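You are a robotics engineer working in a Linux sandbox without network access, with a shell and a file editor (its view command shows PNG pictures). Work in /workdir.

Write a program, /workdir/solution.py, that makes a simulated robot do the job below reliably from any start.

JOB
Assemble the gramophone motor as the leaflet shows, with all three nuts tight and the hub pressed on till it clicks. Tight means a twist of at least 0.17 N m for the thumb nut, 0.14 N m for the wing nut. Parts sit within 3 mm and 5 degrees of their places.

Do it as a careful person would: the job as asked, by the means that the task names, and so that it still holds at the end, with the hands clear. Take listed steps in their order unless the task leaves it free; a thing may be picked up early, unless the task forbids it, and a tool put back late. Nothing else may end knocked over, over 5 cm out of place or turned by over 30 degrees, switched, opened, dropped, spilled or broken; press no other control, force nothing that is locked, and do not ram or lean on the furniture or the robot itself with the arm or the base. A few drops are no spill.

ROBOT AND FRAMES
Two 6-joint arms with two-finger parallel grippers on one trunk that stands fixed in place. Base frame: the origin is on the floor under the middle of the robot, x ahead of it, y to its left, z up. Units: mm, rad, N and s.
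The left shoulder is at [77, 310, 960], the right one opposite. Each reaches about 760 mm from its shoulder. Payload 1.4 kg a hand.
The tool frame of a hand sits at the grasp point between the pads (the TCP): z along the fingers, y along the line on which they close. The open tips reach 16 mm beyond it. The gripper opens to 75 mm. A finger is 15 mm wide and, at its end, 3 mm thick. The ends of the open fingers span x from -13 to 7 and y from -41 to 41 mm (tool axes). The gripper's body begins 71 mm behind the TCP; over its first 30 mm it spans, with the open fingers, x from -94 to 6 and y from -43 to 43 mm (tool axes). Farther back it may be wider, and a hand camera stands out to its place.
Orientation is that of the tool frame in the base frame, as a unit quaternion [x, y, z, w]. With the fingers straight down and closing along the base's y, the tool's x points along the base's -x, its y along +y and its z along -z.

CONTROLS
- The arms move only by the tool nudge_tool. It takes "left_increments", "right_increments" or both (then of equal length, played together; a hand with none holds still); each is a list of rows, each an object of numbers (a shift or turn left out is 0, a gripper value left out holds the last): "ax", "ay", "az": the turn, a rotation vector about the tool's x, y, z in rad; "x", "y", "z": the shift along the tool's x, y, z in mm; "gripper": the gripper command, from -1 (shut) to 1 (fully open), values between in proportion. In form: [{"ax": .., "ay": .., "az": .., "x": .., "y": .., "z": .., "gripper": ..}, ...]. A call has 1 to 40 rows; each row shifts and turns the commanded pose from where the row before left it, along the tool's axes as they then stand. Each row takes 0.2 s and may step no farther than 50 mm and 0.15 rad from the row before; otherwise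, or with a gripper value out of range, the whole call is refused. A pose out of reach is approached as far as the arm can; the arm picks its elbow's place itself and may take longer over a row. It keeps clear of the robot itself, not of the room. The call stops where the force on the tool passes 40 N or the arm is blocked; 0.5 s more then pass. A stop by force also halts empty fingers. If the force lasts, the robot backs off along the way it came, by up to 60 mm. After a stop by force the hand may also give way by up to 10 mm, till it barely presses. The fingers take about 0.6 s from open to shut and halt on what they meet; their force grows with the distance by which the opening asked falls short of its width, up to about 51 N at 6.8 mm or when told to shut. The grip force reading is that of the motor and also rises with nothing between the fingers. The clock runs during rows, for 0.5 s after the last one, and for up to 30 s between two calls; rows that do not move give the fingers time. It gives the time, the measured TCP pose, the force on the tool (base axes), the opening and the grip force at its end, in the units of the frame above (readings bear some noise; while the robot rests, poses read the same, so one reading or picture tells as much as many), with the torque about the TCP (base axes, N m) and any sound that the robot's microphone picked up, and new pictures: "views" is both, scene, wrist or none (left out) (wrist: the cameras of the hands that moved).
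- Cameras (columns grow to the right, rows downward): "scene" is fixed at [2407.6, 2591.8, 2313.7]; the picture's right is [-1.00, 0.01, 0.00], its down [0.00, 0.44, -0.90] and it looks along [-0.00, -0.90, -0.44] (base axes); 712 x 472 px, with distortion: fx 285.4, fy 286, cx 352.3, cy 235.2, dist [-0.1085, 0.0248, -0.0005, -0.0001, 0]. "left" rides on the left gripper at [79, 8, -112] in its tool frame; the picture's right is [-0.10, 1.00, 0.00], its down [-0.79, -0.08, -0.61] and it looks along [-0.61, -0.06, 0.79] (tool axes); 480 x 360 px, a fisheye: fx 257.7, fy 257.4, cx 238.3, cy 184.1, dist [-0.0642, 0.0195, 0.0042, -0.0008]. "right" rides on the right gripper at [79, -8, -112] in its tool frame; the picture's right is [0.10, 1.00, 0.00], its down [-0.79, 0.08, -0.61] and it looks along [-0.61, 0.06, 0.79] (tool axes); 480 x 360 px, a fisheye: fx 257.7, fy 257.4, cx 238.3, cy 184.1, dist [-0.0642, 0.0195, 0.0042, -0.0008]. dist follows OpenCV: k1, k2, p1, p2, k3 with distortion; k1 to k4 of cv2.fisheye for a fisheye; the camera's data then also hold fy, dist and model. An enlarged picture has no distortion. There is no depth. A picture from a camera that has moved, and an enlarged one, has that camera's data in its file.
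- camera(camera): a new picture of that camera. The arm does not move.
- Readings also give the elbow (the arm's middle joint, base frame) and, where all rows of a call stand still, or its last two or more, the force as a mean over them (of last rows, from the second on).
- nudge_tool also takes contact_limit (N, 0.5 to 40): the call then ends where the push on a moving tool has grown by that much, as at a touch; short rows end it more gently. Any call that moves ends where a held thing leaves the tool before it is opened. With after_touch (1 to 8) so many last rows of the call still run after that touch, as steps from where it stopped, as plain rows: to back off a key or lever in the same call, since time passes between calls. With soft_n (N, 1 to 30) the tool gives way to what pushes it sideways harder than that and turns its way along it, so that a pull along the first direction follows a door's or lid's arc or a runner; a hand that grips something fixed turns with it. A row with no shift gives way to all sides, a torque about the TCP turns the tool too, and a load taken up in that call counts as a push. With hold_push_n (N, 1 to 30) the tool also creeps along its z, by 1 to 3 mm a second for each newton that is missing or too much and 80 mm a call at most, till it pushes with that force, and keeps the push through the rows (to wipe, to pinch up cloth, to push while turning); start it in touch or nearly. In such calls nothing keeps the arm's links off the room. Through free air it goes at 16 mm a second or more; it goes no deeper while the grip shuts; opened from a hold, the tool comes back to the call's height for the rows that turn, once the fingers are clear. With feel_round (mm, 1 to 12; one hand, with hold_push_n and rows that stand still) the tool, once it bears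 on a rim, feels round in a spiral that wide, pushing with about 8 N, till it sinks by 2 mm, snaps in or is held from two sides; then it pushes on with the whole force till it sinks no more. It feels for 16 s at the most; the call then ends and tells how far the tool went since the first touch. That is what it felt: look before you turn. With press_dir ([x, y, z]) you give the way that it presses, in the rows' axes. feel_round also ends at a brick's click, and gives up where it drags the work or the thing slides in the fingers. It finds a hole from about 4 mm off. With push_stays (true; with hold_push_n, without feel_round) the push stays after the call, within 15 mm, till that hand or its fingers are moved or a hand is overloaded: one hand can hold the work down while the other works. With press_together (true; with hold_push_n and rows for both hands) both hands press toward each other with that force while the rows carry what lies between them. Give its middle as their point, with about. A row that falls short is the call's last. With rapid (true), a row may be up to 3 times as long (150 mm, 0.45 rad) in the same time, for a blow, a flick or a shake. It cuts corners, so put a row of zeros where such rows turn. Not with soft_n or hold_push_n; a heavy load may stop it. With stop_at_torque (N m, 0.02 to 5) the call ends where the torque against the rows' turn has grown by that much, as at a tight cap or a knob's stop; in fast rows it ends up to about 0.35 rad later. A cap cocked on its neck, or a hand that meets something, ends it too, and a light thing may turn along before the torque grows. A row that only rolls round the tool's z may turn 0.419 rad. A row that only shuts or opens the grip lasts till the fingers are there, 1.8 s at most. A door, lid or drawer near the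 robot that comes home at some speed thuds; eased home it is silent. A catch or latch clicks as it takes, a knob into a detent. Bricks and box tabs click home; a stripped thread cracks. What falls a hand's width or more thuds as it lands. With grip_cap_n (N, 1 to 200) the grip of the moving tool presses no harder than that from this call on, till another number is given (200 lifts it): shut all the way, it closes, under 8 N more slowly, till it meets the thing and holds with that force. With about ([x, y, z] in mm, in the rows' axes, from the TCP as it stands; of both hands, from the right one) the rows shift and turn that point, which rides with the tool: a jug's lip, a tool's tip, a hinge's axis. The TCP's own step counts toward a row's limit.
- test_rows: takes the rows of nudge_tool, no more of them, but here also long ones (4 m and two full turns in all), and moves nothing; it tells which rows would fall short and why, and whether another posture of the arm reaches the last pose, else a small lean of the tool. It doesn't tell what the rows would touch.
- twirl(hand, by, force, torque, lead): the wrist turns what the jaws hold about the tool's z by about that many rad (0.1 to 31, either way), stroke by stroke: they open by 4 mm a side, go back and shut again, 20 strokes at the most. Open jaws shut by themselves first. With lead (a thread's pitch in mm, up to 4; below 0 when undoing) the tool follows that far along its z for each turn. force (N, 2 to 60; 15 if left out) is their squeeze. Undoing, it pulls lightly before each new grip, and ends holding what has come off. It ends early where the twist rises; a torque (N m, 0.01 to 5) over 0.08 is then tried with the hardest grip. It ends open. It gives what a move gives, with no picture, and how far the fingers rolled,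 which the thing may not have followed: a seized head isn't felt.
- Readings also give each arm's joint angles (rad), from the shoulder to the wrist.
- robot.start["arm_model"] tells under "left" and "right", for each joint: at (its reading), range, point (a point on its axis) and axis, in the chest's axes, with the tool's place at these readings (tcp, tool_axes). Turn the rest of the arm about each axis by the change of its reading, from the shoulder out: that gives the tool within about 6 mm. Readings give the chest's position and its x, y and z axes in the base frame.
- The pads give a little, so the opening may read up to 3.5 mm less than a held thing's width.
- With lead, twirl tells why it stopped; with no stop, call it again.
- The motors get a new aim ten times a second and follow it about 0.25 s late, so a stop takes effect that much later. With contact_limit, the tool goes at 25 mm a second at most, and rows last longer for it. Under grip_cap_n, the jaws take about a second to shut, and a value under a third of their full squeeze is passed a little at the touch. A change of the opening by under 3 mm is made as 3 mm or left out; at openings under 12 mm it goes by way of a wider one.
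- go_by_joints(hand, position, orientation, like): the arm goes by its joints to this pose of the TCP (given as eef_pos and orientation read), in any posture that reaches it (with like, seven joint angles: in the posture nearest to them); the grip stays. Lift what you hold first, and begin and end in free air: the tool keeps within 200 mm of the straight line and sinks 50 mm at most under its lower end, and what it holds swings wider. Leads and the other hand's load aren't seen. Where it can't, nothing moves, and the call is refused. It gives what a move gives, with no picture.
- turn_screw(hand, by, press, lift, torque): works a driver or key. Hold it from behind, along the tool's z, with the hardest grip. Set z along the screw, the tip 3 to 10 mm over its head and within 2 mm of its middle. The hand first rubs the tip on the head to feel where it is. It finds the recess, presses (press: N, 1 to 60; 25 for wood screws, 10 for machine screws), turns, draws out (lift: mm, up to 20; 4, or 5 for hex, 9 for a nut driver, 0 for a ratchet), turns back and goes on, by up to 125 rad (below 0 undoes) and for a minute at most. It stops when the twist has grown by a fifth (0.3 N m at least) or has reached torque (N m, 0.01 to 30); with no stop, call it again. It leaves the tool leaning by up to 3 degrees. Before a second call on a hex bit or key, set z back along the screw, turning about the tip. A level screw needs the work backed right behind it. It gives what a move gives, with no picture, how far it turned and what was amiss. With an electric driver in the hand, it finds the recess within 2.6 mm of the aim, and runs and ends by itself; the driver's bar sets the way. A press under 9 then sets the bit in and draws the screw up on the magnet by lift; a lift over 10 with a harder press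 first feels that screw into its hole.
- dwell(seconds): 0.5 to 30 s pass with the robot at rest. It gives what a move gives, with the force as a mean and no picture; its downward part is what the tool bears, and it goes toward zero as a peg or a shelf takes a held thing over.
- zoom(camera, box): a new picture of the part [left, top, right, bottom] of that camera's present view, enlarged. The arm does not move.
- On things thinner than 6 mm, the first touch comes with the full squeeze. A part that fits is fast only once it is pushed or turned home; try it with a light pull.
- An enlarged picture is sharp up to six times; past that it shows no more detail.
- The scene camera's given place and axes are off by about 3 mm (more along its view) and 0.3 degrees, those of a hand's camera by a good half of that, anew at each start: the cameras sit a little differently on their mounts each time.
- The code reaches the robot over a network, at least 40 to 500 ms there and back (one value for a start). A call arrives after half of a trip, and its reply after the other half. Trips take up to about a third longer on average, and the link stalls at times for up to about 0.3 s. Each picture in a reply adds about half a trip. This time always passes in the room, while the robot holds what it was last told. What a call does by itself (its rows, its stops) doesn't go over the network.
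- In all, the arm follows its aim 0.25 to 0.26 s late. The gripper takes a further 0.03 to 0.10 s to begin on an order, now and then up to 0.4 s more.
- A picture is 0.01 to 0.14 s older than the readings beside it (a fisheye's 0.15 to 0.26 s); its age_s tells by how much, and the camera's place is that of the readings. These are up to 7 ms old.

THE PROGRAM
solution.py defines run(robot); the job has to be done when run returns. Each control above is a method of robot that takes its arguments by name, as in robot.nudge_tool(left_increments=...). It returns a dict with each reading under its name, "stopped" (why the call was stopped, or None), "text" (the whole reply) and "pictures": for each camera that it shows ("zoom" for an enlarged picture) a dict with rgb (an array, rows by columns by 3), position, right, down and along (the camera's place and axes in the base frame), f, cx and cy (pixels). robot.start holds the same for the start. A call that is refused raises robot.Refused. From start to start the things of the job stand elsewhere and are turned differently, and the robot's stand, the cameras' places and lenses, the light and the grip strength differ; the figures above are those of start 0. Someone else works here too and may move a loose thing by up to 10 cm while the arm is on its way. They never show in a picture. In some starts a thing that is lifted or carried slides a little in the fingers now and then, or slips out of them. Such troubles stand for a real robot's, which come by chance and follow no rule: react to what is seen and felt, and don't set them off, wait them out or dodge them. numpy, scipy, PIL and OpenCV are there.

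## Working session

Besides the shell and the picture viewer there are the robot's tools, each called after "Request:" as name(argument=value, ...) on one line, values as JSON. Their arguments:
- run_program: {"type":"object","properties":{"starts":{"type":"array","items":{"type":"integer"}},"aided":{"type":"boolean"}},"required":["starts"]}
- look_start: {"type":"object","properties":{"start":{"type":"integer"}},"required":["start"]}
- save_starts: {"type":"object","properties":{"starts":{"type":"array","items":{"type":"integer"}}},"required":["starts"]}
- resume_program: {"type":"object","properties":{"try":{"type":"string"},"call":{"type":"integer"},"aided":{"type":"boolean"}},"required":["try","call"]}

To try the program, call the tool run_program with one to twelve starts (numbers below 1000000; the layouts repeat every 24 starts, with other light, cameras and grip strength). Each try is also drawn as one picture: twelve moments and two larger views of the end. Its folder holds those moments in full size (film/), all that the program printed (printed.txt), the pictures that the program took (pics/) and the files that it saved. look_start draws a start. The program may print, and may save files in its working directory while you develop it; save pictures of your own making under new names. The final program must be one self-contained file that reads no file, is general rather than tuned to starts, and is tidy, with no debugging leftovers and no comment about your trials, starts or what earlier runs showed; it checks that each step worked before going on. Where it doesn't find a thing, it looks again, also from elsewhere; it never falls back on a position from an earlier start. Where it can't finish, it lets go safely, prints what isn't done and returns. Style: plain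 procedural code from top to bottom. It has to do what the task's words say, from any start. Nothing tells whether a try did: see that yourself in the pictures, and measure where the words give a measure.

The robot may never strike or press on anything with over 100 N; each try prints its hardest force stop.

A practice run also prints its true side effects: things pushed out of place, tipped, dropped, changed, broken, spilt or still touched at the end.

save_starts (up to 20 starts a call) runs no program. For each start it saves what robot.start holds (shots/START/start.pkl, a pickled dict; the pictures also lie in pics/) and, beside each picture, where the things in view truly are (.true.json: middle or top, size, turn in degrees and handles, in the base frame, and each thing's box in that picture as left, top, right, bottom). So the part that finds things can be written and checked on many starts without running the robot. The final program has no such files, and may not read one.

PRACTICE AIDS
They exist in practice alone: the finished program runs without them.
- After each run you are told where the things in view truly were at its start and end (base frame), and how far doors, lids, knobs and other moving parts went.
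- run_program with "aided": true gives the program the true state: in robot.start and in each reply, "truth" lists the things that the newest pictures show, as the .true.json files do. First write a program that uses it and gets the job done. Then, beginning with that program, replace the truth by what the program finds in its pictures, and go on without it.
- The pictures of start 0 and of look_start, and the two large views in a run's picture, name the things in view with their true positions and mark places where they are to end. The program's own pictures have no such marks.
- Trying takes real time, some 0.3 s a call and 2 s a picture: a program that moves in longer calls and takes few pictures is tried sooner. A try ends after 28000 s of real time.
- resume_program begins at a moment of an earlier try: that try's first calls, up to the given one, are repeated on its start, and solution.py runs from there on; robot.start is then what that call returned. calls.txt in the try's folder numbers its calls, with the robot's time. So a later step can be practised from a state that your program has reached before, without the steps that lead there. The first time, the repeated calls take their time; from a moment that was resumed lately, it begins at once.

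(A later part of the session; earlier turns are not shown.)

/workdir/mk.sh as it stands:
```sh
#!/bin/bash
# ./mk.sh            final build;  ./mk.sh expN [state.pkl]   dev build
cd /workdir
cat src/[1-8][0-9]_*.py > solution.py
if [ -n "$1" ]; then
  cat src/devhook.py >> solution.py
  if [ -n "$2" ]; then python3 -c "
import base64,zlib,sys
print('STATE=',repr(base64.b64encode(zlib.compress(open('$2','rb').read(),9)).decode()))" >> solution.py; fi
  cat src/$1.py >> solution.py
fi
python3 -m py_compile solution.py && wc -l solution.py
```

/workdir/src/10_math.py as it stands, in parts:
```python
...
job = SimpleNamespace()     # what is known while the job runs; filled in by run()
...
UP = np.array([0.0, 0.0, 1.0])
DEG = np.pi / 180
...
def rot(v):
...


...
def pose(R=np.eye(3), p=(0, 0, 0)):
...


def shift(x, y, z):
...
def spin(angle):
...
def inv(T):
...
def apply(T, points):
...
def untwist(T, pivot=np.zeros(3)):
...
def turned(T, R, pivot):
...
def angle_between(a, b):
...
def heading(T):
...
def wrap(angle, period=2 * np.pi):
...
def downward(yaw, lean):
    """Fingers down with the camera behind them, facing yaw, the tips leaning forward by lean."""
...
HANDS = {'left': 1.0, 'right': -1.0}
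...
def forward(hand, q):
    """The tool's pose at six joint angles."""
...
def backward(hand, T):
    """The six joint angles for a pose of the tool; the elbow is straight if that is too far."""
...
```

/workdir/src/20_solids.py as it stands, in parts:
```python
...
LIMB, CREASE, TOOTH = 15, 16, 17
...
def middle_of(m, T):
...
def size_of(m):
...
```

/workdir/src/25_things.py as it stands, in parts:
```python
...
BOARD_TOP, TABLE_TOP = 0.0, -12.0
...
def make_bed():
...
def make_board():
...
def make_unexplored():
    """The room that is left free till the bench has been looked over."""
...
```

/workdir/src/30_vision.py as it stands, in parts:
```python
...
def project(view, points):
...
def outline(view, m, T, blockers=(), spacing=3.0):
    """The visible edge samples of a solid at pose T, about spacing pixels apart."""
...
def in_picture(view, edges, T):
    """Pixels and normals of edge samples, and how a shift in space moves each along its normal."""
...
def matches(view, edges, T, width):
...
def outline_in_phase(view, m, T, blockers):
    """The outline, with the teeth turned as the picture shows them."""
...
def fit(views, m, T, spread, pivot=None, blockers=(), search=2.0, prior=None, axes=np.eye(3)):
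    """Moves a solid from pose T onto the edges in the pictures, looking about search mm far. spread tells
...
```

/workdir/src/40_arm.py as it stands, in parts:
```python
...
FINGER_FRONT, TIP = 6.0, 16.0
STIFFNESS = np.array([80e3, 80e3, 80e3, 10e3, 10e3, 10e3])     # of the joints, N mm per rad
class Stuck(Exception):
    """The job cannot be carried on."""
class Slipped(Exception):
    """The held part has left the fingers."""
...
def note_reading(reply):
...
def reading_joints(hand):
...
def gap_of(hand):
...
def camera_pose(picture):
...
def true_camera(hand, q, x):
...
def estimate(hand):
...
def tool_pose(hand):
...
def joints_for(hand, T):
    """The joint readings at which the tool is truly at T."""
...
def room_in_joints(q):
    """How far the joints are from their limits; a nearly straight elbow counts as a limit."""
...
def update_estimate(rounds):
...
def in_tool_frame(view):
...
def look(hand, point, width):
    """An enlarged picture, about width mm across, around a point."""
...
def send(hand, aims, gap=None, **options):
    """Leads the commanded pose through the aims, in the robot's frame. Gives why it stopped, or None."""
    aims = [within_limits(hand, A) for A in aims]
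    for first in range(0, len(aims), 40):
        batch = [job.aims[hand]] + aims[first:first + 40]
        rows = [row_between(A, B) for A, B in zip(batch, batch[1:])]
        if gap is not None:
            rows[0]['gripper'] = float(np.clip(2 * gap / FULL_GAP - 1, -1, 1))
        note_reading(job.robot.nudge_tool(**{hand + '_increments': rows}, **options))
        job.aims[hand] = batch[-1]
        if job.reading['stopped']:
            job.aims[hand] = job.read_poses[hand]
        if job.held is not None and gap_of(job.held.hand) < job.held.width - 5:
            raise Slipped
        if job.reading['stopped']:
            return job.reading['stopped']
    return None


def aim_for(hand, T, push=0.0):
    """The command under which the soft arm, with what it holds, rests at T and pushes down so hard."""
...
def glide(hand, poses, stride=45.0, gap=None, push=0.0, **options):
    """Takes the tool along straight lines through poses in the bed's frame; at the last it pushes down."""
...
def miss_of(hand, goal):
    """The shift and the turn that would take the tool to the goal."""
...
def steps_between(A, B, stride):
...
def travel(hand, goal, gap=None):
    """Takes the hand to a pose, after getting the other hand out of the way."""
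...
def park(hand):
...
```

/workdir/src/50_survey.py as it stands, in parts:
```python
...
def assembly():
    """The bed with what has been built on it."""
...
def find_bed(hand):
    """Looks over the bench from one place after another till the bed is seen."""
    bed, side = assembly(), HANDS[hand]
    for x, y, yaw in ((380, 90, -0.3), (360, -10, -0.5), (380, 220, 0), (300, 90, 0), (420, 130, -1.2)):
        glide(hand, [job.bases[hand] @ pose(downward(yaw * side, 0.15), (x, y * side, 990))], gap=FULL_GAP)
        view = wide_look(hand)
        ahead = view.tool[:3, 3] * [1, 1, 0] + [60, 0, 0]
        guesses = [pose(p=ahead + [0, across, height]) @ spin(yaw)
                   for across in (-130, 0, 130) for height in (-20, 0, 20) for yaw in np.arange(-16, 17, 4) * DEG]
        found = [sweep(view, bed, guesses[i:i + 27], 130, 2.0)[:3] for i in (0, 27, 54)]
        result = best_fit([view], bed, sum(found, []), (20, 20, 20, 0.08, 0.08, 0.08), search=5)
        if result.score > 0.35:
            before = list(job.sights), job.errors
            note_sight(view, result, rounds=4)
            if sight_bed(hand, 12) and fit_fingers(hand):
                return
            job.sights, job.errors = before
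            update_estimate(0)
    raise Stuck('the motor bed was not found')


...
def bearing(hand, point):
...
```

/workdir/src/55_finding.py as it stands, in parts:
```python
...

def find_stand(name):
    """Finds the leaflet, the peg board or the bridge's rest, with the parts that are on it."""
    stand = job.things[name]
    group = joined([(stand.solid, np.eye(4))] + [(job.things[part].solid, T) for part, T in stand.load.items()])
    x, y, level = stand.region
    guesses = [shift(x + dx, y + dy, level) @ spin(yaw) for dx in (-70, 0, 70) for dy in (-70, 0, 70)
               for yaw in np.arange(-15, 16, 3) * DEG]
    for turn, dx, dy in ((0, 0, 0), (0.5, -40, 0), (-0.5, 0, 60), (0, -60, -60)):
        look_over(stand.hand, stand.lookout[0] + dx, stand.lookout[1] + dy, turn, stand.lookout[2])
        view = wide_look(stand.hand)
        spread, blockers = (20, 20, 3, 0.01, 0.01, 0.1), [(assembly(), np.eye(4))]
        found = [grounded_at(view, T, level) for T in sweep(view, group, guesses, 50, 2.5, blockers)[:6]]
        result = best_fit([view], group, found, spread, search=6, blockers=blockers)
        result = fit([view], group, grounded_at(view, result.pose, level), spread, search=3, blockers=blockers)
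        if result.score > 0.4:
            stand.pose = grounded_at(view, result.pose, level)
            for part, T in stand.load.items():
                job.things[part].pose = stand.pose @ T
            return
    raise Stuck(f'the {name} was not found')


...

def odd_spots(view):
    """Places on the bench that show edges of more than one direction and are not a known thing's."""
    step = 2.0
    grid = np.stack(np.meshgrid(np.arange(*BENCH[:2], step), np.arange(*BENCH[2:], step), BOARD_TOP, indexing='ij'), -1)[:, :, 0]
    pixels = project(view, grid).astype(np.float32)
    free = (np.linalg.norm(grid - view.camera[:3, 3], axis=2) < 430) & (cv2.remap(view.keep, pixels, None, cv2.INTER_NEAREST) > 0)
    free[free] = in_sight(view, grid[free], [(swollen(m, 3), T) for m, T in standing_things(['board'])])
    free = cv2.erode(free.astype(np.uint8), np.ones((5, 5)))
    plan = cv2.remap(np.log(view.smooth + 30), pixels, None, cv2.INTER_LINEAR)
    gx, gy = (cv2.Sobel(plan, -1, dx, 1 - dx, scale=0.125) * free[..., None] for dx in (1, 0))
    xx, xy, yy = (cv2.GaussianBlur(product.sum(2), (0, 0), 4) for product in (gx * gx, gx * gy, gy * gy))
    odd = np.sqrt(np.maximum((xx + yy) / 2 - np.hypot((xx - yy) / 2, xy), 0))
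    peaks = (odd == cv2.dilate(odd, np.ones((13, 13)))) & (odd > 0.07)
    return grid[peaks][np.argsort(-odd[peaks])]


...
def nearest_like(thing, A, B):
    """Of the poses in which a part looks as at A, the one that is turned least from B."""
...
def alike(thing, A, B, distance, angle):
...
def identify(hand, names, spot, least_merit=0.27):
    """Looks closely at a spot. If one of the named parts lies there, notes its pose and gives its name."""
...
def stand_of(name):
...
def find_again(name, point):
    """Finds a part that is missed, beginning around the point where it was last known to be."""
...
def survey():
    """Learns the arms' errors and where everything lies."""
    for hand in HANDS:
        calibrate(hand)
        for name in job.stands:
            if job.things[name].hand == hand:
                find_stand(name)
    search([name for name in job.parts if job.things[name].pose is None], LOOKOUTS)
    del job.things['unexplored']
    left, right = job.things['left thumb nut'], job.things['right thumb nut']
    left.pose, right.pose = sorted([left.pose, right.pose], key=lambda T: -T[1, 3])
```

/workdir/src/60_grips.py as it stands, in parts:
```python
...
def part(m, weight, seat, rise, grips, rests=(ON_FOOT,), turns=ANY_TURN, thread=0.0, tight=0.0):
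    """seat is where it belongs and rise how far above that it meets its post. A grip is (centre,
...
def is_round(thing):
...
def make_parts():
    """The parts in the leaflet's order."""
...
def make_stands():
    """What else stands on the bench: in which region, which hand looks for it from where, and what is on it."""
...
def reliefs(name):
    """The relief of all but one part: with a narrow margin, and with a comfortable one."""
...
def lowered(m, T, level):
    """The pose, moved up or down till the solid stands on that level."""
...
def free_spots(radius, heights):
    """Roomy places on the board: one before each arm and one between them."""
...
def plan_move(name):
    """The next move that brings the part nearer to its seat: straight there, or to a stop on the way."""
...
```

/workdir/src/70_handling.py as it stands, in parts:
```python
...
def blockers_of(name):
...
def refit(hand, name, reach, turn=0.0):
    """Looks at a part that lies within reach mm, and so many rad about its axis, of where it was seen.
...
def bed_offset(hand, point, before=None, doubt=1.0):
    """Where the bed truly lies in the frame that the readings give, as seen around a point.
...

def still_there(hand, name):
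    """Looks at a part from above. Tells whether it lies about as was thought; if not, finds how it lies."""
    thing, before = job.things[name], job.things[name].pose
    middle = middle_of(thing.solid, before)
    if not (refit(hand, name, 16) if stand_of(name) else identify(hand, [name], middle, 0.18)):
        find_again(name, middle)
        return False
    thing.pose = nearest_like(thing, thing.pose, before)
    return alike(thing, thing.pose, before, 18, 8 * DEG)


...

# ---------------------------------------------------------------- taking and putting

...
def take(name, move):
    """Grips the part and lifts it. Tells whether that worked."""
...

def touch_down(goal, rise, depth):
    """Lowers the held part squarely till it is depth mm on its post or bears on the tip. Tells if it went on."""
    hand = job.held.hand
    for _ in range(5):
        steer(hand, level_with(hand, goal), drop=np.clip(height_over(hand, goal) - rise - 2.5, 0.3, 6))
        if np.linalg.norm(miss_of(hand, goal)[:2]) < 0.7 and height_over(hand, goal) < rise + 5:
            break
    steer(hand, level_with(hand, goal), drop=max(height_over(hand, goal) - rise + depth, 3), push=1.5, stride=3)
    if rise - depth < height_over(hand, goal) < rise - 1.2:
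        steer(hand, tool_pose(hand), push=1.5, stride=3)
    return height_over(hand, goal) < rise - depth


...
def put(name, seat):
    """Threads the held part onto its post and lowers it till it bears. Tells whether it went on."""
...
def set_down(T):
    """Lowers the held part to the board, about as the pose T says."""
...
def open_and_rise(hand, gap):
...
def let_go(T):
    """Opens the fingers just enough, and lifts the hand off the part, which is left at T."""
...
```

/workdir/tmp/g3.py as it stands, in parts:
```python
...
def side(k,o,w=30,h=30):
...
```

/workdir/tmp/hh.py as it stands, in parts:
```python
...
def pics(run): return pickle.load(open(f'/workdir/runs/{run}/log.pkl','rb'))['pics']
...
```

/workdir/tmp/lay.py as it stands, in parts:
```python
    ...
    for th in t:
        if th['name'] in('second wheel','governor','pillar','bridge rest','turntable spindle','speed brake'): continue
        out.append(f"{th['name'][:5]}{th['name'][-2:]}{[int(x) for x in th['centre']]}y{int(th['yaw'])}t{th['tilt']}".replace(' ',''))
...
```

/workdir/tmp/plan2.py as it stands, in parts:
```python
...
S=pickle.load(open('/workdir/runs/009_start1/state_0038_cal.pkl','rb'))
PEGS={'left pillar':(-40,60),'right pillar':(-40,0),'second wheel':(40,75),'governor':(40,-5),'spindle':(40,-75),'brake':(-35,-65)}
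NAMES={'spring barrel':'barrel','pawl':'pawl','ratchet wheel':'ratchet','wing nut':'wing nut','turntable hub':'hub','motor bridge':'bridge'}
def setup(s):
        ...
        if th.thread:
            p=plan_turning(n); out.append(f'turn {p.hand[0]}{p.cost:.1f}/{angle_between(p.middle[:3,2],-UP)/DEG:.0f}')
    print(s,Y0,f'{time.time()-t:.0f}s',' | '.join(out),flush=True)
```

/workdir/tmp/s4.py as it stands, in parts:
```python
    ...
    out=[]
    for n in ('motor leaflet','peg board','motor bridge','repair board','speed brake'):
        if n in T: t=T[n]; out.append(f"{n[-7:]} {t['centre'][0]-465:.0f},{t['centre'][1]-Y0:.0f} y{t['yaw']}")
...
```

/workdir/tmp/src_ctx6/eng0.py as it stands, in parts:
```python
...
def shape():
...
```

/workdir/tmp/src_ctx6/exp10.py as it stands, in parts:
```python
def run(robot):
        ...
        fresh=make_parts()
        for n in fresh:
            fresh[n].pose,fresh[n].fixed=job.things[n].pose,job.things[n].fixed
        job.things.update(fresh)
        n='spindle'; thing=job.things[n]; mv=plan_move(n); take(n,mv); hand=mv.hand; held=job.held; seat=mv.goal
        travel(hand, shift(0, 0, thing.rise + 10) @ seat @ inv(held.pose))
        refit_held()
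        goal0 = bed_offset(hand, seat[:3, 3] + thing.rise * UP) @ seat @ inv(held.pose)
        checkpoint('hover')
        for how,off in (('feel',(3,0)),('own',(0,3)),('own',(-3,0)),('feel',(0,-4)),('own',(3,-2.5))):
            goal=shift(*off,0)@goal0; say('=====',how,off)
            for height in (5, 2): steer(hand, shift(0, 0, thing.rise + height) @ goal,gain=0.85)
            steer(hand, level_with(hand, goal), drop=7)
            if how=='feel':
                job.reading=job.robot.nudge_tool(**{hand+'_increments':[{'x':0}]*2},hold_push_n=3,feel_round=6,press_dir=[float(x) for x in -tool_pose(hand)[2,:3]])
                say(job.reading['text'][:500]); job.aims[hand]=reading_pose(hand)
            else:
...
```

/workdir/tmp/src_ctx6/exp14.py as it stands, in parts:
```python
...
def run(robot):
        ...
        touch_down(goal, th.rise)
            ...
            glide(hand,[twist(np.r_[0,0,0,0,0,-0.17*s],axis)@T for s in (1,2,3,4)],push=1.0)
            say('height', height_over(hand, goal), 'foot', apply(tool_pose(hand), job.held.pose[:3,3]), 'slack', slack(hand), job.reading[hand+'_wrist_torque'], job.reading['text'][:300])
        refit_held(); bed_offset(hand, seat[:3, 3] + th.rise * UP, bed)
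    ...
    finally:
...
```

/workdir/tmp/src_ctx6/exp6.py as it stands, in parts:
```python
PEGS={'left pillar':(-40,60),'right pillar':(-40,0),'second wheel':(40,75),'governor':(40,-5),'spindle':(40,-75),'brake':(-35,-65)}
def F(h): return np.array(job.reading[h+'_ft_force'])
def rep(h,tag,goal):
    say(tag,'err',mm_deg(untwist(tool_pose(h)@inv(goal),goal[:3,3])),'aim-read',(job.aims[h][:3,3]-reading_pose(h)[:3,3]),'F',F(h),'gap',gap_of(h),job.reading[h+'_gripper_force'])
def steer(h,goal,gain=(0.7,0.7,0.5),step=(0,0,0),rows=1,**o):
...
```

```bash
cd /workdir && cat > src/75_fastening.py <<'EOF'


# ---------------------------------------------------------------- nuts and hub

TIPS_OVER_SEAT = {'left thumb nut': 5.5, 'right thumb nut': 5.5, 'wing nut': 9.0}


def plan_turning(name):
    """The hand that swings round a nut most freely, the tool's pose in the middle of the swing, and
    how far that reaches to either side."""
    tips, plans = job.things[name].seat[:3, 3] + TIPS_OVER_SEAT[name] * UP, []
    for hand in HANDS:
        for lean in np.array([12, 15, 20, 25]) * DEG:
            middle = pose(downward(bearing(hand, tips), lean), tips) @ shift(-2, 0, -TIP)
            for reach in np.array([104, 97, 90]) * DEG:
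                poses = [turned(middle, rot(angle * UP), tips) for angle in np.linspace(-reach, reach, 9)]
                room = min(room_in_joints(joints_for(hand, T)) for T in poses)
                plans.append(SimpleNamespace(worth=min(room, 0.1) + (reach - lean) / 10, hand=hand,
                                             middle=middle, axis=tips, reach=reach, angle=0.0))
    return max(plans, key=lambda plan: plan.worth)


def swing(plan, end, step, gap, **options):
    """Sets the fingers, then turns the hand about the nut's axis to an angle. Tells whether it stopped early."""
    angles = np.linspace(plan.angle, end, int(abs(end - plan.angle) / step) + 2)[1:]
    aims = [aim_for(plan.hand, plan.bed @ turned(plan.middle, rot(angle * UP), plan.axis)) for angle in angles]
    stopped = send(plan.hand, [job.aims[plan.hand]] + aims, gap, rapid=step > 0.15, **options)
    plan.angle = wrap(heading(tool_pose(plan.hand)) - heading(plan.bed @ plan.middle))
    return bool(stopped)


def facing_wings(plan, name):
    """Measures how far the wing nut has come. Gives the highest angle of the swing at which the
    fingers face the tips of its wings."""
    thing, highest = job.things[name], plan.reach + 6 * DEG
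    before = thing.pose
    if refit(plan.hand, name, 2, turn=0.4):
        thing.pose = pose(p=np.r_[before[:2, 3], thing.pose[2, 3]]) @ spin(heading(thing.pose))
    return min(plan.reach, highest - (highest - heading(thing.pose) + heading(plan.bed @ plan.middle)) % np.pi)


def screw_down(name):
    """Runs a nut down its thread stroke by stroke, and tightens it where it meets its seat.
    Gives the hand that did it."""
    thing, plan = job.things[name], plan_turning(name)
    hand, width = plan.hand, thing.grips[0][2]
    wide, light = (width + 9, width - 3.2) if is_round(thing) else (width + 14, width - 2.2)
    travel(hand, shift(0, 0, 35) @ plan.middle, gap=wide)
    plan.bed = bed_offset(hand, plan.axis)
    thing.pose = plan.bed @ thing.pose
    glide(hand, [shift(0, 0, 20) @ plan.bed @ plan.middle, plan.bed @ plan.middle], stride=8)
    plan.bed = pose(p=0.7 * np.clip(miss_of(hand, plan.bed @ plan.middle)[:3], -2, 2) * UP) @ plan.bed
    met_seat = tight = False
    for _ in range(36):
        start = (0.6 if met_seat else plan.reach) if is_round(thing) else facing_wings(plan, name)
        swing(plan, start, 0.38, wide)
        start = plan.angle
        if met_seat:
            tight, met_seat = swing(plan, max(start - 1.2, -plan.reach), 0.06, 0, stop_at_torque=thing.tight), False
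        else:
            met_seat = swing(plan, -plan.reach, 0.38, light, stop_at_torque=0.1)
        thing.pose = thing.pose @ spin(plan.angle - start)
        if tight:
            break
    open_and_rise(hand, wide)
    if not tight:
        raise Stuck(f'the {name} does not come tight')
    return hand


def press_home():
    """Presses the held part down, harder and harder, till it is heard to click. Tells whether it was."""
    hand = job.held.hand
    T = tool_pose(hand)
    for push in (8, 13, 18, 23, 27, 31, 35):
        stopped = send(hand, steps_between(job.aims[hand], aim_for(hand, T, push), 8))
        if any(sound in str(job.reading.get('heard')) for sound in ('snap', 'click')):
            return True
        if stopped:
            break
    return False
EOF
cat > src/80_job.py <<'EOF'


# ---------------------------------------------------------------- the job

def begin(robot):
    job.robot, job.held = robot, None
    note_reading(robot.start)
    job.aims = dict(job.read_poses)
    job.mounts = {hand: inv(job.aims[hand]) @ camera_pose(robot.start['pictures'][hand]) for hand in HANDS}
    job.lenses = {hand: dict(robot.start['pictures'][hand], rgb=None, mount=job.mounts[hand]) for hand in HANDS}
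    job.parked = {hand: False for hand in HANDS}
    job.first_guess, job.errors, job.sights = shift(-450, 0, -750), np.zeros(54), []
    update_estimate(0)
    parts, stands = make_parts(), make_stands()
    job.parts, job.stands, job.things = list(parts), list(stands), {**parts, **stands}
    for name, m in (('bed', make_bed()), ('board', make_board()), ('unexplored', make_unexplored())):
        job.things[name] = SimpleNamespace(solid=m, pose=np.eye(4), fixed=name == 'bed')


def make_move(name, move):
    """Takes a part to a stop on the way, or onto its post. Tells whether it was left on the post."""
    if not take(name, move):
        return False
    if move.rest is not None:
        set_down(move.goal)
        let_go(move.rest)
        return False
    if not any(put(name, move.goal) for _ in range(3)):
        raise Stuck(f'the {name} does not go onto its post')
    clicked = name != 'hub' or press_home()
    let_go(move.goal)
    if not clicked:
        raise Stuck('the hub does not click')
    return True


def after_slip(name, move):
    """Frees the hand that has lost a part. Tells whether that was over its post; if not, finds it."""
    thing, held, job.held = job.things[name], job.held, None
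    T = tool_pose(held.hand) @ held.pose
    open_and_rise(held.hand, held.width + 9)
    if over_post(thing, T):
        thing.pose = move.goal
    else:
        find_again(name, middle_of(thing.solid, T))
    return over_post(thing, T)


def is_seated(hand, name):
    """Looks at a part that was left on its post, and screws it down if it is a nut."""
    thing = job.things[name]
    height = height_on_post(hand, name)
    if thing.thread and height is not None and height < thing.thread + 3:
        height = height_on_post(screw_down(name), name)
        if height is None or height > 2.5:
            raise Stuck(f'the {name} is tight, but not seen on its seat')
    if height is None:
        find_again(name, thing.seat[:3, 3])
        return False
    return height < 2.5 and (len(thing.turns) > 1 or abs(wrap(heading(thing.pose) - heading(thing.seat))) < 3.5 * DEG)


def fit_part(name):
    """Brings a part to its seat, move by move."""
    thing = job.things[name]
    for _ in range(14):
        move = plan_move(name)
        if move is None:
            raise Stuck(f'the {name} lies where no grip reaches it')
        try:
            on_post = make_move(name, move)
        except Slipped:
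            on_post = after_slip(name, move)
        if on_post and is_seated(move.hand, name):
            thing.pose, thing.fixed = upright_on_seat(thing), True
            return
    raise Stuck(f'the {name} could not be brought to its place')


def lay_aside():
    """Lays the held part on a free spot of the board."""
    held, thing = job.held, job.things[job.held.name]
    x, y = free_spots(size_of(thing.solid) / 2, reliefs(held.name)[0])[1 if held.hand == 'left' else 2]
    T = pose(downward(bearing(held.hand, np.array([x, y, 0])), 0.2) @ held.pose[:3, :3], (x, y, 0))
    T = lowered(thing.solid, T, BOARD_TOP)
    set_down(T)
    let_go(T)


def run(robot):
    begin(robot)
    troubles = Stuck, Slipped, robot.Refused
    try:
        survey()
        for name in job.parts:
            fit_part(name)
        print('The motor is assembled.')
    except troubles as trouble:
        print('Stopped:', trouble)
        print('Not done:', ', '.join(name for name in job.parts if not job.things[name].fixed))
    for last_step in [lay_aside] * (job.held is not None) + [lambda: park('left'), lambda: park('right')]:
        try:
            last_step()
        except troubles as trouble:
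            job.held = None
            print('While clearing the hands:', trouble)
EOF
python3 - <<'EOF'
import re
p='/workdir/src/70_handling.py'; s=open(p).read()
a=s.index('def still_there'); b=s.index('# ---------------------------------------------------------------- taking and putting')
s=s[:a]+'''def over_post(thing, T):
    return np.linalg.norm((T - thing.seat)[:2, 3]) < 8 and T[2, 2] > 0.95


def upright_on_seat(thing):
    """The part's seat, turned as the part is if that may be any way."""
    return thing.seat if len(thing.turns) == 1 else pose(p=thing.seat[:3, 3]) @ spin(heading(thing.pose))


def still_there(hand, name):
    """Looks at a part from above. Tells whether it lies about as was thought; if not, finds how it lies."""
    thing, before = job.things[name], job.things[name].pose
    middle = middle_of(thing.solid, before)
    raised = stand_of(name) or over_post(thing, before)
    if not (refit(hand, name, 16) if raised else identify(hand, [name], middle, 0.18)):
        find_again(name, middle)
        return False
    thing.pose = nearest_like(thing, thing.pose, before)
    return alike(thing, thing.pose, before, 18, 8 * DEG)


def height_on_post(hand, name):
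    """Measures how a part sits on its post. Gives how far it is over its seat, or None if it is not there."""
    thing = job.things[name]
    seat = thing.pose = upright_on_seat(thing)
    place, blockers = bed_offset(hand, seat[:3, 3] + thing.rise * UP) @ seat, blockers_of(name)
    view = look(hand, middle_of(thing.solid, place), size_of(thing.solid) + 30)
    spread = (0.5, 0.5, 1, 0.005, 0.005, 0.003 + 0.1 * (size_of(thing.solid) < 60))
    results = [fit([view], thing.solid, shift(0, 0, lift) @ place, spread, blockers=blockers, search=1.2)
               for lift in np.arange(0, min(thing.rise, 24), 2.0)]
    best = max(results, key=lambda result: result.score - 0.03 * (result is not results[0]))
    thing.pose = seat @ inv(place) @ best.pose
    return thing.pose[2, 3] - seat[2, 3] if best.score > 0.25 else None


'''+s[b:]
open(p,'w').write(s)
p='/workdir/src/40_arm.py'; s=open(p).read()
s=s.replace("            raise Slipped\n","            raise Slipped(f'the {job.held.name} slipped out')\n")
open(p,'w').write(s)
EOF
sed -i "s|out.append(f'turn {p.hand\[0\]}{p.cost:.1f}/{angle_between(p.middle\[:3,2\],-UP)/DEG:.0f}')|out.append(f'turn {p.hand[0]}{p.reach/DEG:.0f}/{angle_between(p.middle[:3,2],-UP)/DEG:.0f}/{(p.worth-(p.reach-angle_between(p.middle[:3,2],-UP))/10)/DEG:.1f}')|" tmp/plan2.py
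./mk.sh; (OMP_NUM_THREADS=1 python3 tmp/plan2.py 0 1 2 3 4 5 6 7 8 9 10 11 > tmp/o0.txt 2>&1 &) ; OMP_NUM_THREADS=1 timeout 550 python3 tmp/plan2.py 12 13 14 15 16 17 18 19 20 21 22 23 > tmp/o1.txt 2>&1; cat tmp/o0.txt tmp/o1.txt
```

```text
2084 solution.py
0 -35.0 9s brake r2.7(30,30) | turn l104/12/5.7 | turn r104/12/5.7 | pawl l4.5(-5,-5) | ratche l3.8(45,45) | wing n l6.1(10,10) l3.4(-30,60) | turn l90/12/4.8
1 -35.0 11s barrel l5.3(35,35) l1.1(20,20) | brake r2.7(30,30) | turn l104/12/5.7 | turn r104/12/5.7 | pawl l5.1(0,0) r2.4(15,15) | wing n NONE | turn l90/12/4.8 | hub l2.8(40,40)
2 -85.0 5s barrel l2.5(25,25) | brake r2.7(30,30) | bridge l3.0(35,35) | turn l97/12/5.5 | turn r104/12/5.7 | pawl r3.2(10,10) | ratche l2.8(30,30) | wing n l4.5(-30,60) | turn r104/12/5.7
3 -35.0 12s brake r2.7(30,30) | turn l104/12/5.7 | turn r104/12/5.7 | pawl r4.7(20,20) | ratche NONE | wing n l5.9(0,0) l3.4(-30,60) | turn l90/12/4.8
4 -135.0 6s barrel l5.9(38,50) r1.0(10,10) | brake r2.7(30,30) | bridge l3.9(45,45) | turn r104/12/5.7 | turn r104/12/5.7 | ratche l2.6(30,30) | wing n l4.1(50,-40) | turn r104/12/5.7 | hub r2.6(35,35)
5 -85.0 10s brake r2.7(30,30) | bridge l3.0(35,35) | turn l97/12/5.5 | turn r104/12/5.7 | pawl l5.0(10,10) r2.0(10,10) | wing n r6.2(10,10) r3.3(-30,60) | turn r104/12/5.7 | hub l2.7(40,40)
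6 15.0 10s brake r2.7(30,30) | Lpilla r3.4(35,35) | turn l104/12/5.7 | turn r104/12/5.7 | pawl NONE | ratche l3.5(40,40) | wing n l7.3(25,25) l3.3(-30,60) | turn l104/12/5.7
7 -35.0 7s brake r2.7(30,30) | turn l104/12/5.7 | turn r104/12/5.7 | pawl NONE | ratche l3.8(40,40) | wing n l3.6(-30,60) | turn l90/12/4.8 | hub l2.8(40,40)
8 -35.0 12s brake r2.7(30,30) | Lthumb r10.1(-35,55) l3.1(-30,60) | turn l104/12/5.7 | turn r104/12/5.7 | pawl l2.7(20,20) | wing n l5.9(5,5) l3.4(-30,60) | turn l90/12/4.8
12 -85.0 9s barrel l5.7(33,45) r1.1(15,15) | brake r2.7(30,30) | bridge l3.0(35,35) | turn l97/12/5.5 | turn r104/12/5.7 | pawl r4.1(5,5) | wing n NONE | turn r104/12/5.7 | hub l2.9(40,40)
13 -35.0 5s brake r2.7(30,30) | turn l104/12/5.7 | turn r104/12/5.7 | ratche l3.0(35,35) | wing n l3.4(-35,55) | turn l90/12/4.8
14 15.0 11s brake r2.7(30,30) | Lpilla r3.4(35,35) | turn l104/12/5.7 | turn r104/12/5.7 | pawl l5.6(5,5) | ratche l4.4(40,40) | wing n l6.5(15,15) l3.3(-30,60) | turn l104/12/5.7
15 -35.0 9s barrel l5.3(35,35) l1.1(20,20) | brake r2.7(30,30) | turn l104/12/5.7 | turn r104/12/5.7 | pawl r2.8(15,15) | wing n l5.5(30,-60) | turn l90/12/4.8 | hub r2.9(40,40)
16 65.0 8s brake r2.8(30,30) | Lpilla l2.7(40,40) | turn l104/12/5.7 | turn r104/12/5.7 | pawl l4.0(0,0) | wing n l6.6(10,10) l3.3(-30,60) | turn l104/12/5.7
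17 -35.0 7s brake r2.7(30,30) | turn l104/12/5.7 | Rthumb l2.6(-7,40) | turn r104/12/5.7 | pawl r10.3(50,50) l2.7(20,20) | ratche l3.7(27,50) | wing n r4.6(50,-40) | turn l90/12/4.8
18 65.0 5s brake r2.8(30,30) | Lpilla l2.7(40,40) | turn l104/12/5.7 | turn r104/12/5.7 | wing n l3.5(-35,55) | turn l104/12/5.7
19 -35.0 5s brake r2.7(30,30) | turn l104/12/5.7 | turn r104/12/5.7 | pawl r3.3(25,25) | wing n r4.1(50,-40) | turn l90/12/4.8 | hub l2.6(35,35)
20 -85.0 5s brake r2.7(30,30) | bridge l3.0(35,35) | turn l97/12/5.5 | turn r104/12/5.7 | ratche l4.6(45,45) | wing n r3.0(-39,35) | turn r104/12/5.7 | hub r2.5(35,35)
21 -35.0 10s brake r2.7(30,30) | turn l104/12/5.7 | turn r104/12/5.7 | pawl NONE | wing n r7.3(2,-30) r3.5(-35,55) | turn l90/12/4.8 | hub l2.7(40,40)
22 -35.0 10s brake r2.7(30,30) | turn l104/12/5.7 | turn r104/12/5.7 | pawl r7.2(-35,55) | ratche l4.0(27,50) | wing n l6.6(-4,5) l3.4(-30,60) | turn l90/12/4.8 | hub r2.9(40,40)
23 -35.0 5s brake r2.7(30,30) | turn l104/12/5.7 | turn r104/12/5.7 | pawl r3.6(15,15) | wing n r3.7(-35,55) | turn l90/12/4.8
```

```bash
cd /workdir && cat tmp/o0.txt | tail -3; cat > src/devhook.py <<'EOF'
# ======== DEV HOOK ========
import pickle, time, os, sys, traceback
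np.set_printoptions(precision=2, suppress=True, linewidth=200)
DEV = SimpleNamespace(calls=0, moves=[], n=0, t0=time.time(), last=None, pics=[], truth={}, origin=None, view=None, sim=0.0, result=None)
def note_truth(rep):
    tr = rep.get('truth')
    if not tr: return
    tr = tr['things'] if isinstance(tr, dict) else tr
    for t in tr:
        if t['name'] == 'motor bed': DEV.origin = np.array([t['centre'][0], t['centre'][1], 752.0])
    DEV.truth_now = tr
TRUE_NAMES = {'barrel': 'spring barrel', 'spindle': 'turntable spindle', 'brake': 'speed brake', 'left pillar': 'pillar', 'right pillar': 'pillar', 'bridge': 'motor bridge',
              'left thumb nut': 'thumb nut', 'right thumb nut': 'thumb nut', 'ratchet': 'ratchet wheel', 'hub': 'turntable hub'}
def true_text(name, T):
    if DEV.origin is None or T is None: return ''
    c = middle_of(job.things[name].solid, T)
    ts = [t for t in DEV.truth_now if t['name'] == TRUE_NAMES.get(name, name)]
    if not ts: return 'TRUE unseen'
    t = min(ts, key=lambda t: np.linalg.norm(t['centre'] - DEV.origin - c))
    return f"TRUE {t['centre'] - DEV.origin} d {(t['centre'] - DEV.origin - c).round(0)} yaw {t['yaw']} tilt {t['tilt']}"
def pose_text(name, T=None):
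    T = job.things[name].pose if T is None else T
    if T is None: return 'None'
    return f"{middle_of(job.things[name].solid, T).round(1)} head {heading(T)/DEG:.0f} tilt {angle_between(T[:3,2],UP)/DEG:.0f} " + true_text(name, T)
class Spy:
    def __init__(s, r): s.r = r; s.start = r.start; s.Refused = r.Refused; DEV.truth_now = []; note_truth(r.start)
    def __getattr__(s, name):
        def f(**k):
            DEV.calls += 1; t = time.time(); rep = getattr(s.r, name)(**k); DEV.last = rep; DEV.sim += time.time() - t; note_truth(rep)
            if name not in ('zoom', 'camera', 'test_rows'):
                DEV.moves.append(dict(call=DEV.calls, name=name, args=k, rep={a: b for a, b in rep.items() if a not in ('pictures', 'truth')}))
                if rep.get('stopped'): say('STOPPED', rep['stopped'])
                if rep.get('heard'): say('HEARD', rep['heard'])
            return rep
        return f
def say(*a):
    print(f"[{DEV.calls} t={job.reading['clock']:.0f} r={time.time()-DEV.t0:.0f}/{DEV.sim:.0f}]", *a, flush=True)
def overlay(view, items, text='', k=2, blockers=(), marks=()):
    k = 1 if view.rgb.shape[1] > 1000 else k
    im = cv2.resize((255 * (view.rgb[:, :, ::-1] / 255.) ** 0.75).astype(np.uint8), None, fx=k, fy=k, interpolation=cv2.INTER_CUBIC)
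    for i, (m, T) in enumerate(items):
        e = outline(view, m, T, [o for j, o in enumerate(items) if j != i] + list(blockers), spacing=4)
        if not len(e): continue
        for p, w in zip(in_picture(view, e, T)[0], matches(view, e, T, 1.3)[2]):
            cv2.circle(im, tuple(np.round(((p + 0.5) * k - 0.5) * 8).astype(int)), 9, (0, 255, 0) if w > 0.3 else (255, 0, 255), -1, cv2.LINE_AA, 3)
    for i, p in enumerate(marks): cv2.circle(im, tuple(np.round(project(view, p) * k).astype(int)), 14, (0, 255, 255), 1, cv2.LINE_AA)
    im = np.ascontiguousarray(im[::-1, ::-1]); DEV.n += 1
    cv2.putText(im, f'{DEV.n} c{DEV.calls} {text}', (5, 32), 0, 1.1, (0, 0, 255), 2)
    cv2.imwrite(f'ov_{DEV.n:03d}.jpg', im, [cv2.IMWRITE_JPEG_QUALITY, 80]); DEV.pics[-1]['ov'] = DEV.n; return DEV.n
def mm_deg(x): return np.asarray(x) * [1, 1, 1, 1 / DEG, 1 / DEG, 1 / DEG]
_note_sight = note_sight
def note_sight(view, f, rounds=1):
    n = overlay(view, [(assembly(), f.pose)], 'bed')
    _note_sight(view, f, rounds)
    h, q, cam, piv, w = job.sights[-1]
    say(f'ov{n} sight {h} score {f.score:.2f} off', mm_deg(untwist(f.pose, f.pivot)).round(1), 'resid', mm_deg(untwist(true_camera(h, q, estimate(h)) @ inv(cam), piv)).round(1))
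_hand_view = hand_view
def hand_view(hand, picture, rgb, f, centre):
    v = DEV.view = _hand_view(hand, picture, rgb, f, centre)
    DEV.pics.append(dict(call=DEV.calls, hand=hand, wide=rgb.shape[1] > 1000, f=f, centre=centre, camera=v.camera, tool=v.tool, joints=v.joints, gap=gap_of(hand),
                         poses={n: (t.pose, t.fixed) for n, t in job.things.items()}, held=job.held and dict(vars(job.held)), truth=DEV.truth_now))
    return v
def checkpoint(tag):
    job.dev_calls, job.dev_origin = DEV.calls, DEV.origin
    pickle.dump({k: v for k, v in vars(job).items() if k not in ('robot', 'reading')}, open(f'state_{DEV.calls:04d}_{tag.replace(" ", "_")}.pkl', 'wb'))
    say('checkpoint', tag); dump()
def restore(robot, blob):
    import base64, zlib
    vars(job).update(pickle.loads(zlib.decompress(base64.b64decode(blob)))); job.robot = robot; DEV.calls = job.dev_calls; DEV.origin = job.dev_origin
    job.reading = robot.start
    fresh = {**make_parts(), **make_stands()}
    for n, t in fresh.items():
        t.pose, t.fixed = job.things[n].pose, job.things[n].fixed
        if hasattr(t, 'load'): t.load = job.things[n].load
    job.things.update(fresh); job.things['bed'].solid = make_bed()
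def dump():
    pickle.dump(dict(moves=DEV.moves, pics=DEV.pics), open('log.pkl', 'wb'))
def slack(h): return (aim_for(h, tool_pose(h)) - job.aims[h])[2, 3]
def F(h): return np.array(job.reading[h+'_ft_force'])
def wrapfn(name, after):
    g = globals()
    if name not in g: return
    f = g[name]
    def w(*a, **k):
        r = f(*a, **k); after(r, *a, **k); return r
    g[name] = w
def _after_steer(r, h, goal, drop=0.0, **k):
    say(f'    steer drop {drop:.1f} miss', mm_deg(miss_of(h, goal)).round(1), f'z {tool_pose(h)[2,3]:.1f} slack {slack(h):.1f} Fz {F(h)[2]}')
wrapfn('steer', _after_steer)
_fit = fit
def fit(views, m, T, *a, **k):
    r = _fit(views, m, T, *a, **k); DEV.fit = (views[0], m, k.get('prior') if k.get('prior') is not None else T, r, k.get('blockers', ())); return r
_tfit = thorough_fit
def thorough_fit(views, m, T, *a, **k):
    r = _tfit(views, m, T, *a, **k); DEV.fit = (views[0], m, k.get('prior') if k.get('prior') is not None else T, r, k.get('blockers', ())); return r
def score_at(v, m, T, bl=()):
    e = outline_in_phase(v, m, T, bl)
    return (matches(v, e, T, 1.3)[2] @ e[:, CREASE]) / (e[:, CREASE].sum() + 10) if len(e) else 0
def lag_weight(h):
    q = reading_joints(h); th = job.things[job.held.name]; p = middle_of(th.solid, job.held.pose)
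    z = np.array([apply(forward(h, q + dq), p)[2] for dq in np.vstack([np.zeros(6), 1e-5 * np.eye(6)])]); g = (z[1:] - z[0]) / 1e-5 / STIFFNESS
    lag = backward(h, job.aims[h]) - q; w = 1 / np.array([3, 8, 8, 8, 4, 4]) ** 2
    return (g * w) @ lag / ((g * w) @ g)
def _after_travel(r, h, goal, *a, **k):
    say('  travel', h, 'miss', mm_deg(miss_of(h, goal)).round(1), 'gap', gap_of(h), f'weight {lag_weight(h):.1f}' if job.held else '')
wrapfn('travel', _after_travel)
def _after_take(r, name, mv):
    say('  took', name, r, 'gap', gap_of(mv.hand), 'grip force', job.reading[mv.hand + '_gripper_force'])
wrapfn('take', _after_take)
def _show(tag):
    def after(res, *a, **k):
        v, m, T, r, bl = DEV.fit; names = [x for x in a if isinstance(x, str)]
        n = overlay(v, [(m, r.pose)], tag + ' ' + ' '.join(names), blockers=bl)
        say(f'  ov{n}', tag, *names, f'score {r.score:.2f}/{r.total:.0f} moved', mm_deg(untwist(r.pose @ inv(T), r.pivot)).round(1), pose_text(names[1]) if tag == 'refit' else '')
    return after
for _n in ('refit', 'bed_offset'): wrapfn(_n, _show(_n))
_refit_held = refit_held
def refit_held(*a, **k):
    before = job.held.pose; res = _refit_held(*a, **k); m = job.things[job.held.name].solid; v = in_tool_frame(DEV.view)
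    n = overlay(v, [(m, job.held.pose)], 'held ' + job.held.name)
    say(f'  ov{n} held', job.held.name, res, f'score {score_at(v, m, job.held.pose):.2f} moved', mm_deg(untwist(job.held.pose @ inv(before), np.array([0, 0, 10.]))).round(1), 'gap', gap_of(job.held.hand), pose_text(job.held.name, DEV.view.tool @ job.held.pose))
    return res
_recognise = recognise
def recognise(*a, **k):
    DEV.result = _recognise(*a, **k); return DEV.result
def _after_identify(res, hand, names, spot, *a, **k):
    r = DEV.result
    n = overlay(DEV.view, [(job.things[r.name].solid, r.pose)] if r else [], f'id {r and r.name} {r and round(r.merit, 2)}')
    say(f'  ov{n} identify', hand, spot, '->', res, f'({r.name} merit {r.merit:.2f} score {r.score:.2f} {pose_text(r.name, r.pose)})' if r else '')
wrapfn('identify', _after_identify)
def _after_spots(res, view):
    n = overlay(view, [(t.solid, t.pose) for k, t in job.things.items() if t.pose is not None and k not in ('board', 'unexplored')], 'spots', marks=res[:12])
    say(f'ov{n} spots', [tuple(map(int, p[:2])) for p in res[:12]])
wrapfn('odd_spots', _after_spots)
def _after_stand(res, name):
    v, m, T, r, bl = DEV.fit
    say(f'ov{overlay(v, [(m, r.pose)], name)} stand', name, f'score {r.score:.2f}', job.things[name].pose[:3, 3], pose_text(name))
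wrapfn('find_stand', _after_stand)
def _after_height(res, hand, name):
    th = job.things[name]; place = DEV.bed @ th.pose; bl = blockers_of(name)
    say(f'  ov{overlay(DEV.view, [(th.solid, place)], "height " + name, blockers=bl)} HEIGHT', name, res and round(res, 1), f'score {score_at(DEV.view, th.solid, place, bl):.2f}', pose_text(name))
wrapfn('height_on_post', _after_height)
wrapfn('bed_offset', lambda r, *a, **k: setattr(DEV, 'bed', r))
def _after_plan(mv, name):
    if mv is None: return say('PLAN', name, 'NONE', pose_text(name))
    lean = lambda T: round(np.degrees(np.arctan2(-(T @ mv.grip)[2, 0], -(T @ mv.grip)[2, 2])))
    say('PLAN', name, mv.hand, f'cost {mv.cost:.1f} leans', lean(mv.start), lean(mv.goal), 'from', middle_of(job.things[name].solid, mv.start), 'to', 'SEAT' if mv.rest is None else pose_text(name, mv.rest).split('TRUE')[0])
wrapfn('plan_move', _after_plan)
wrapfn('plan_turning', lambda p, name: say('TURN', name, p.hand, f'reach {p.reach/DEG:.0f}'))
def _after_swing(res, plan, end, step, gap, **k):
    h = plan.hand; goal = plan.bed @ turned(plan.middle, rot(plan.angle * UP), plan.axis)
    say(f'    swing to {end/DEG:.0f} at {plan.angle/DEG:.0f} gap {gap:.1f}/{gap_of(h)} grip {job.reading[h+"_gripper_force"]} stop {res} miss', mm_deg(miss_of(h, goal)).round(1), 'Tz', job.reading[h + '_wrist_torque'][2], 'Fz', F(h)[2])
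wrapfn('swing', _after_swing)
wrapfn('wiggle', lambda r, h, *a: say(f'    wiggled z {tool_pose(h)[2,3]:.1f} slack {slack(h):.1f}'))
wrapfn('lower', lambda r, *a: say(f'  lowered, height {r:.1f}'))
wrapfn('touch_down', lambda r, *a: say('  touch_down', r, 'goal', a[0][:3,3]))
wrapfn('press_home', lambda r: say('  pressed', r, F(job.held.hand)))
wrapfn('after_slip', lambda r, name, mv: say('AFTER SLIP', name, r))
wrapfn('survey', lambda r: checkpoint('survey'))
wrapfn('calibrate', lambda r, h: checkpoint('cal_' + h))
wrapfn('fit_part', lambda r, name: checkpoint(name))
_run, _begin, _survey, _fit_part = run, begin, survey, fit_part
def run(robot):
    try:
        _run(Spy(robot))
    except Exception:
        traceback.print_exc(file=sys.stdout)
    finally:
        dump()
def begin(robot):
    restore(robot, STATE) if 'STATE' in globals() else _begin(robot)
def survey():
    if 'unexplored' in job.things: _survey()
def fit_part(name):
    if job.things[name].fixed: return
    _fit_part(name)
    if name == globals().get('LAST'): raise Stuck('dev stop')
EOF
echo "" > src/full.py; echo "LAST='barrel'" > src/first.py; ./mk.sh first
```

```text
9 -35.0 9s brake r2.7(30,30) | turn l104/12/5.7 | turn r104/12/5.7 | pawl r2.9(20,20) | ratche NONE | wing n r3.3(-30,60) | turn l90/12/4.8
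10 -35.0 10s brake r2.7(30,30) | turn l104/12/5.7 | turn r104/12/5.7 | pawl NONE | wing n NONE | turn l90/12/4.8
11 15.0 6s barrel l5.1(35,35) l0.8(15,15) | brake r2.7(30,30) | Lpilla r3.4(35,35) | turn l104/12/5.7 | turn r104/12/5.7 | pawl l4.2(-5,-5) | wing n l3.9(50,-40) | turn l104/12/5.7
2262 solution.py
```

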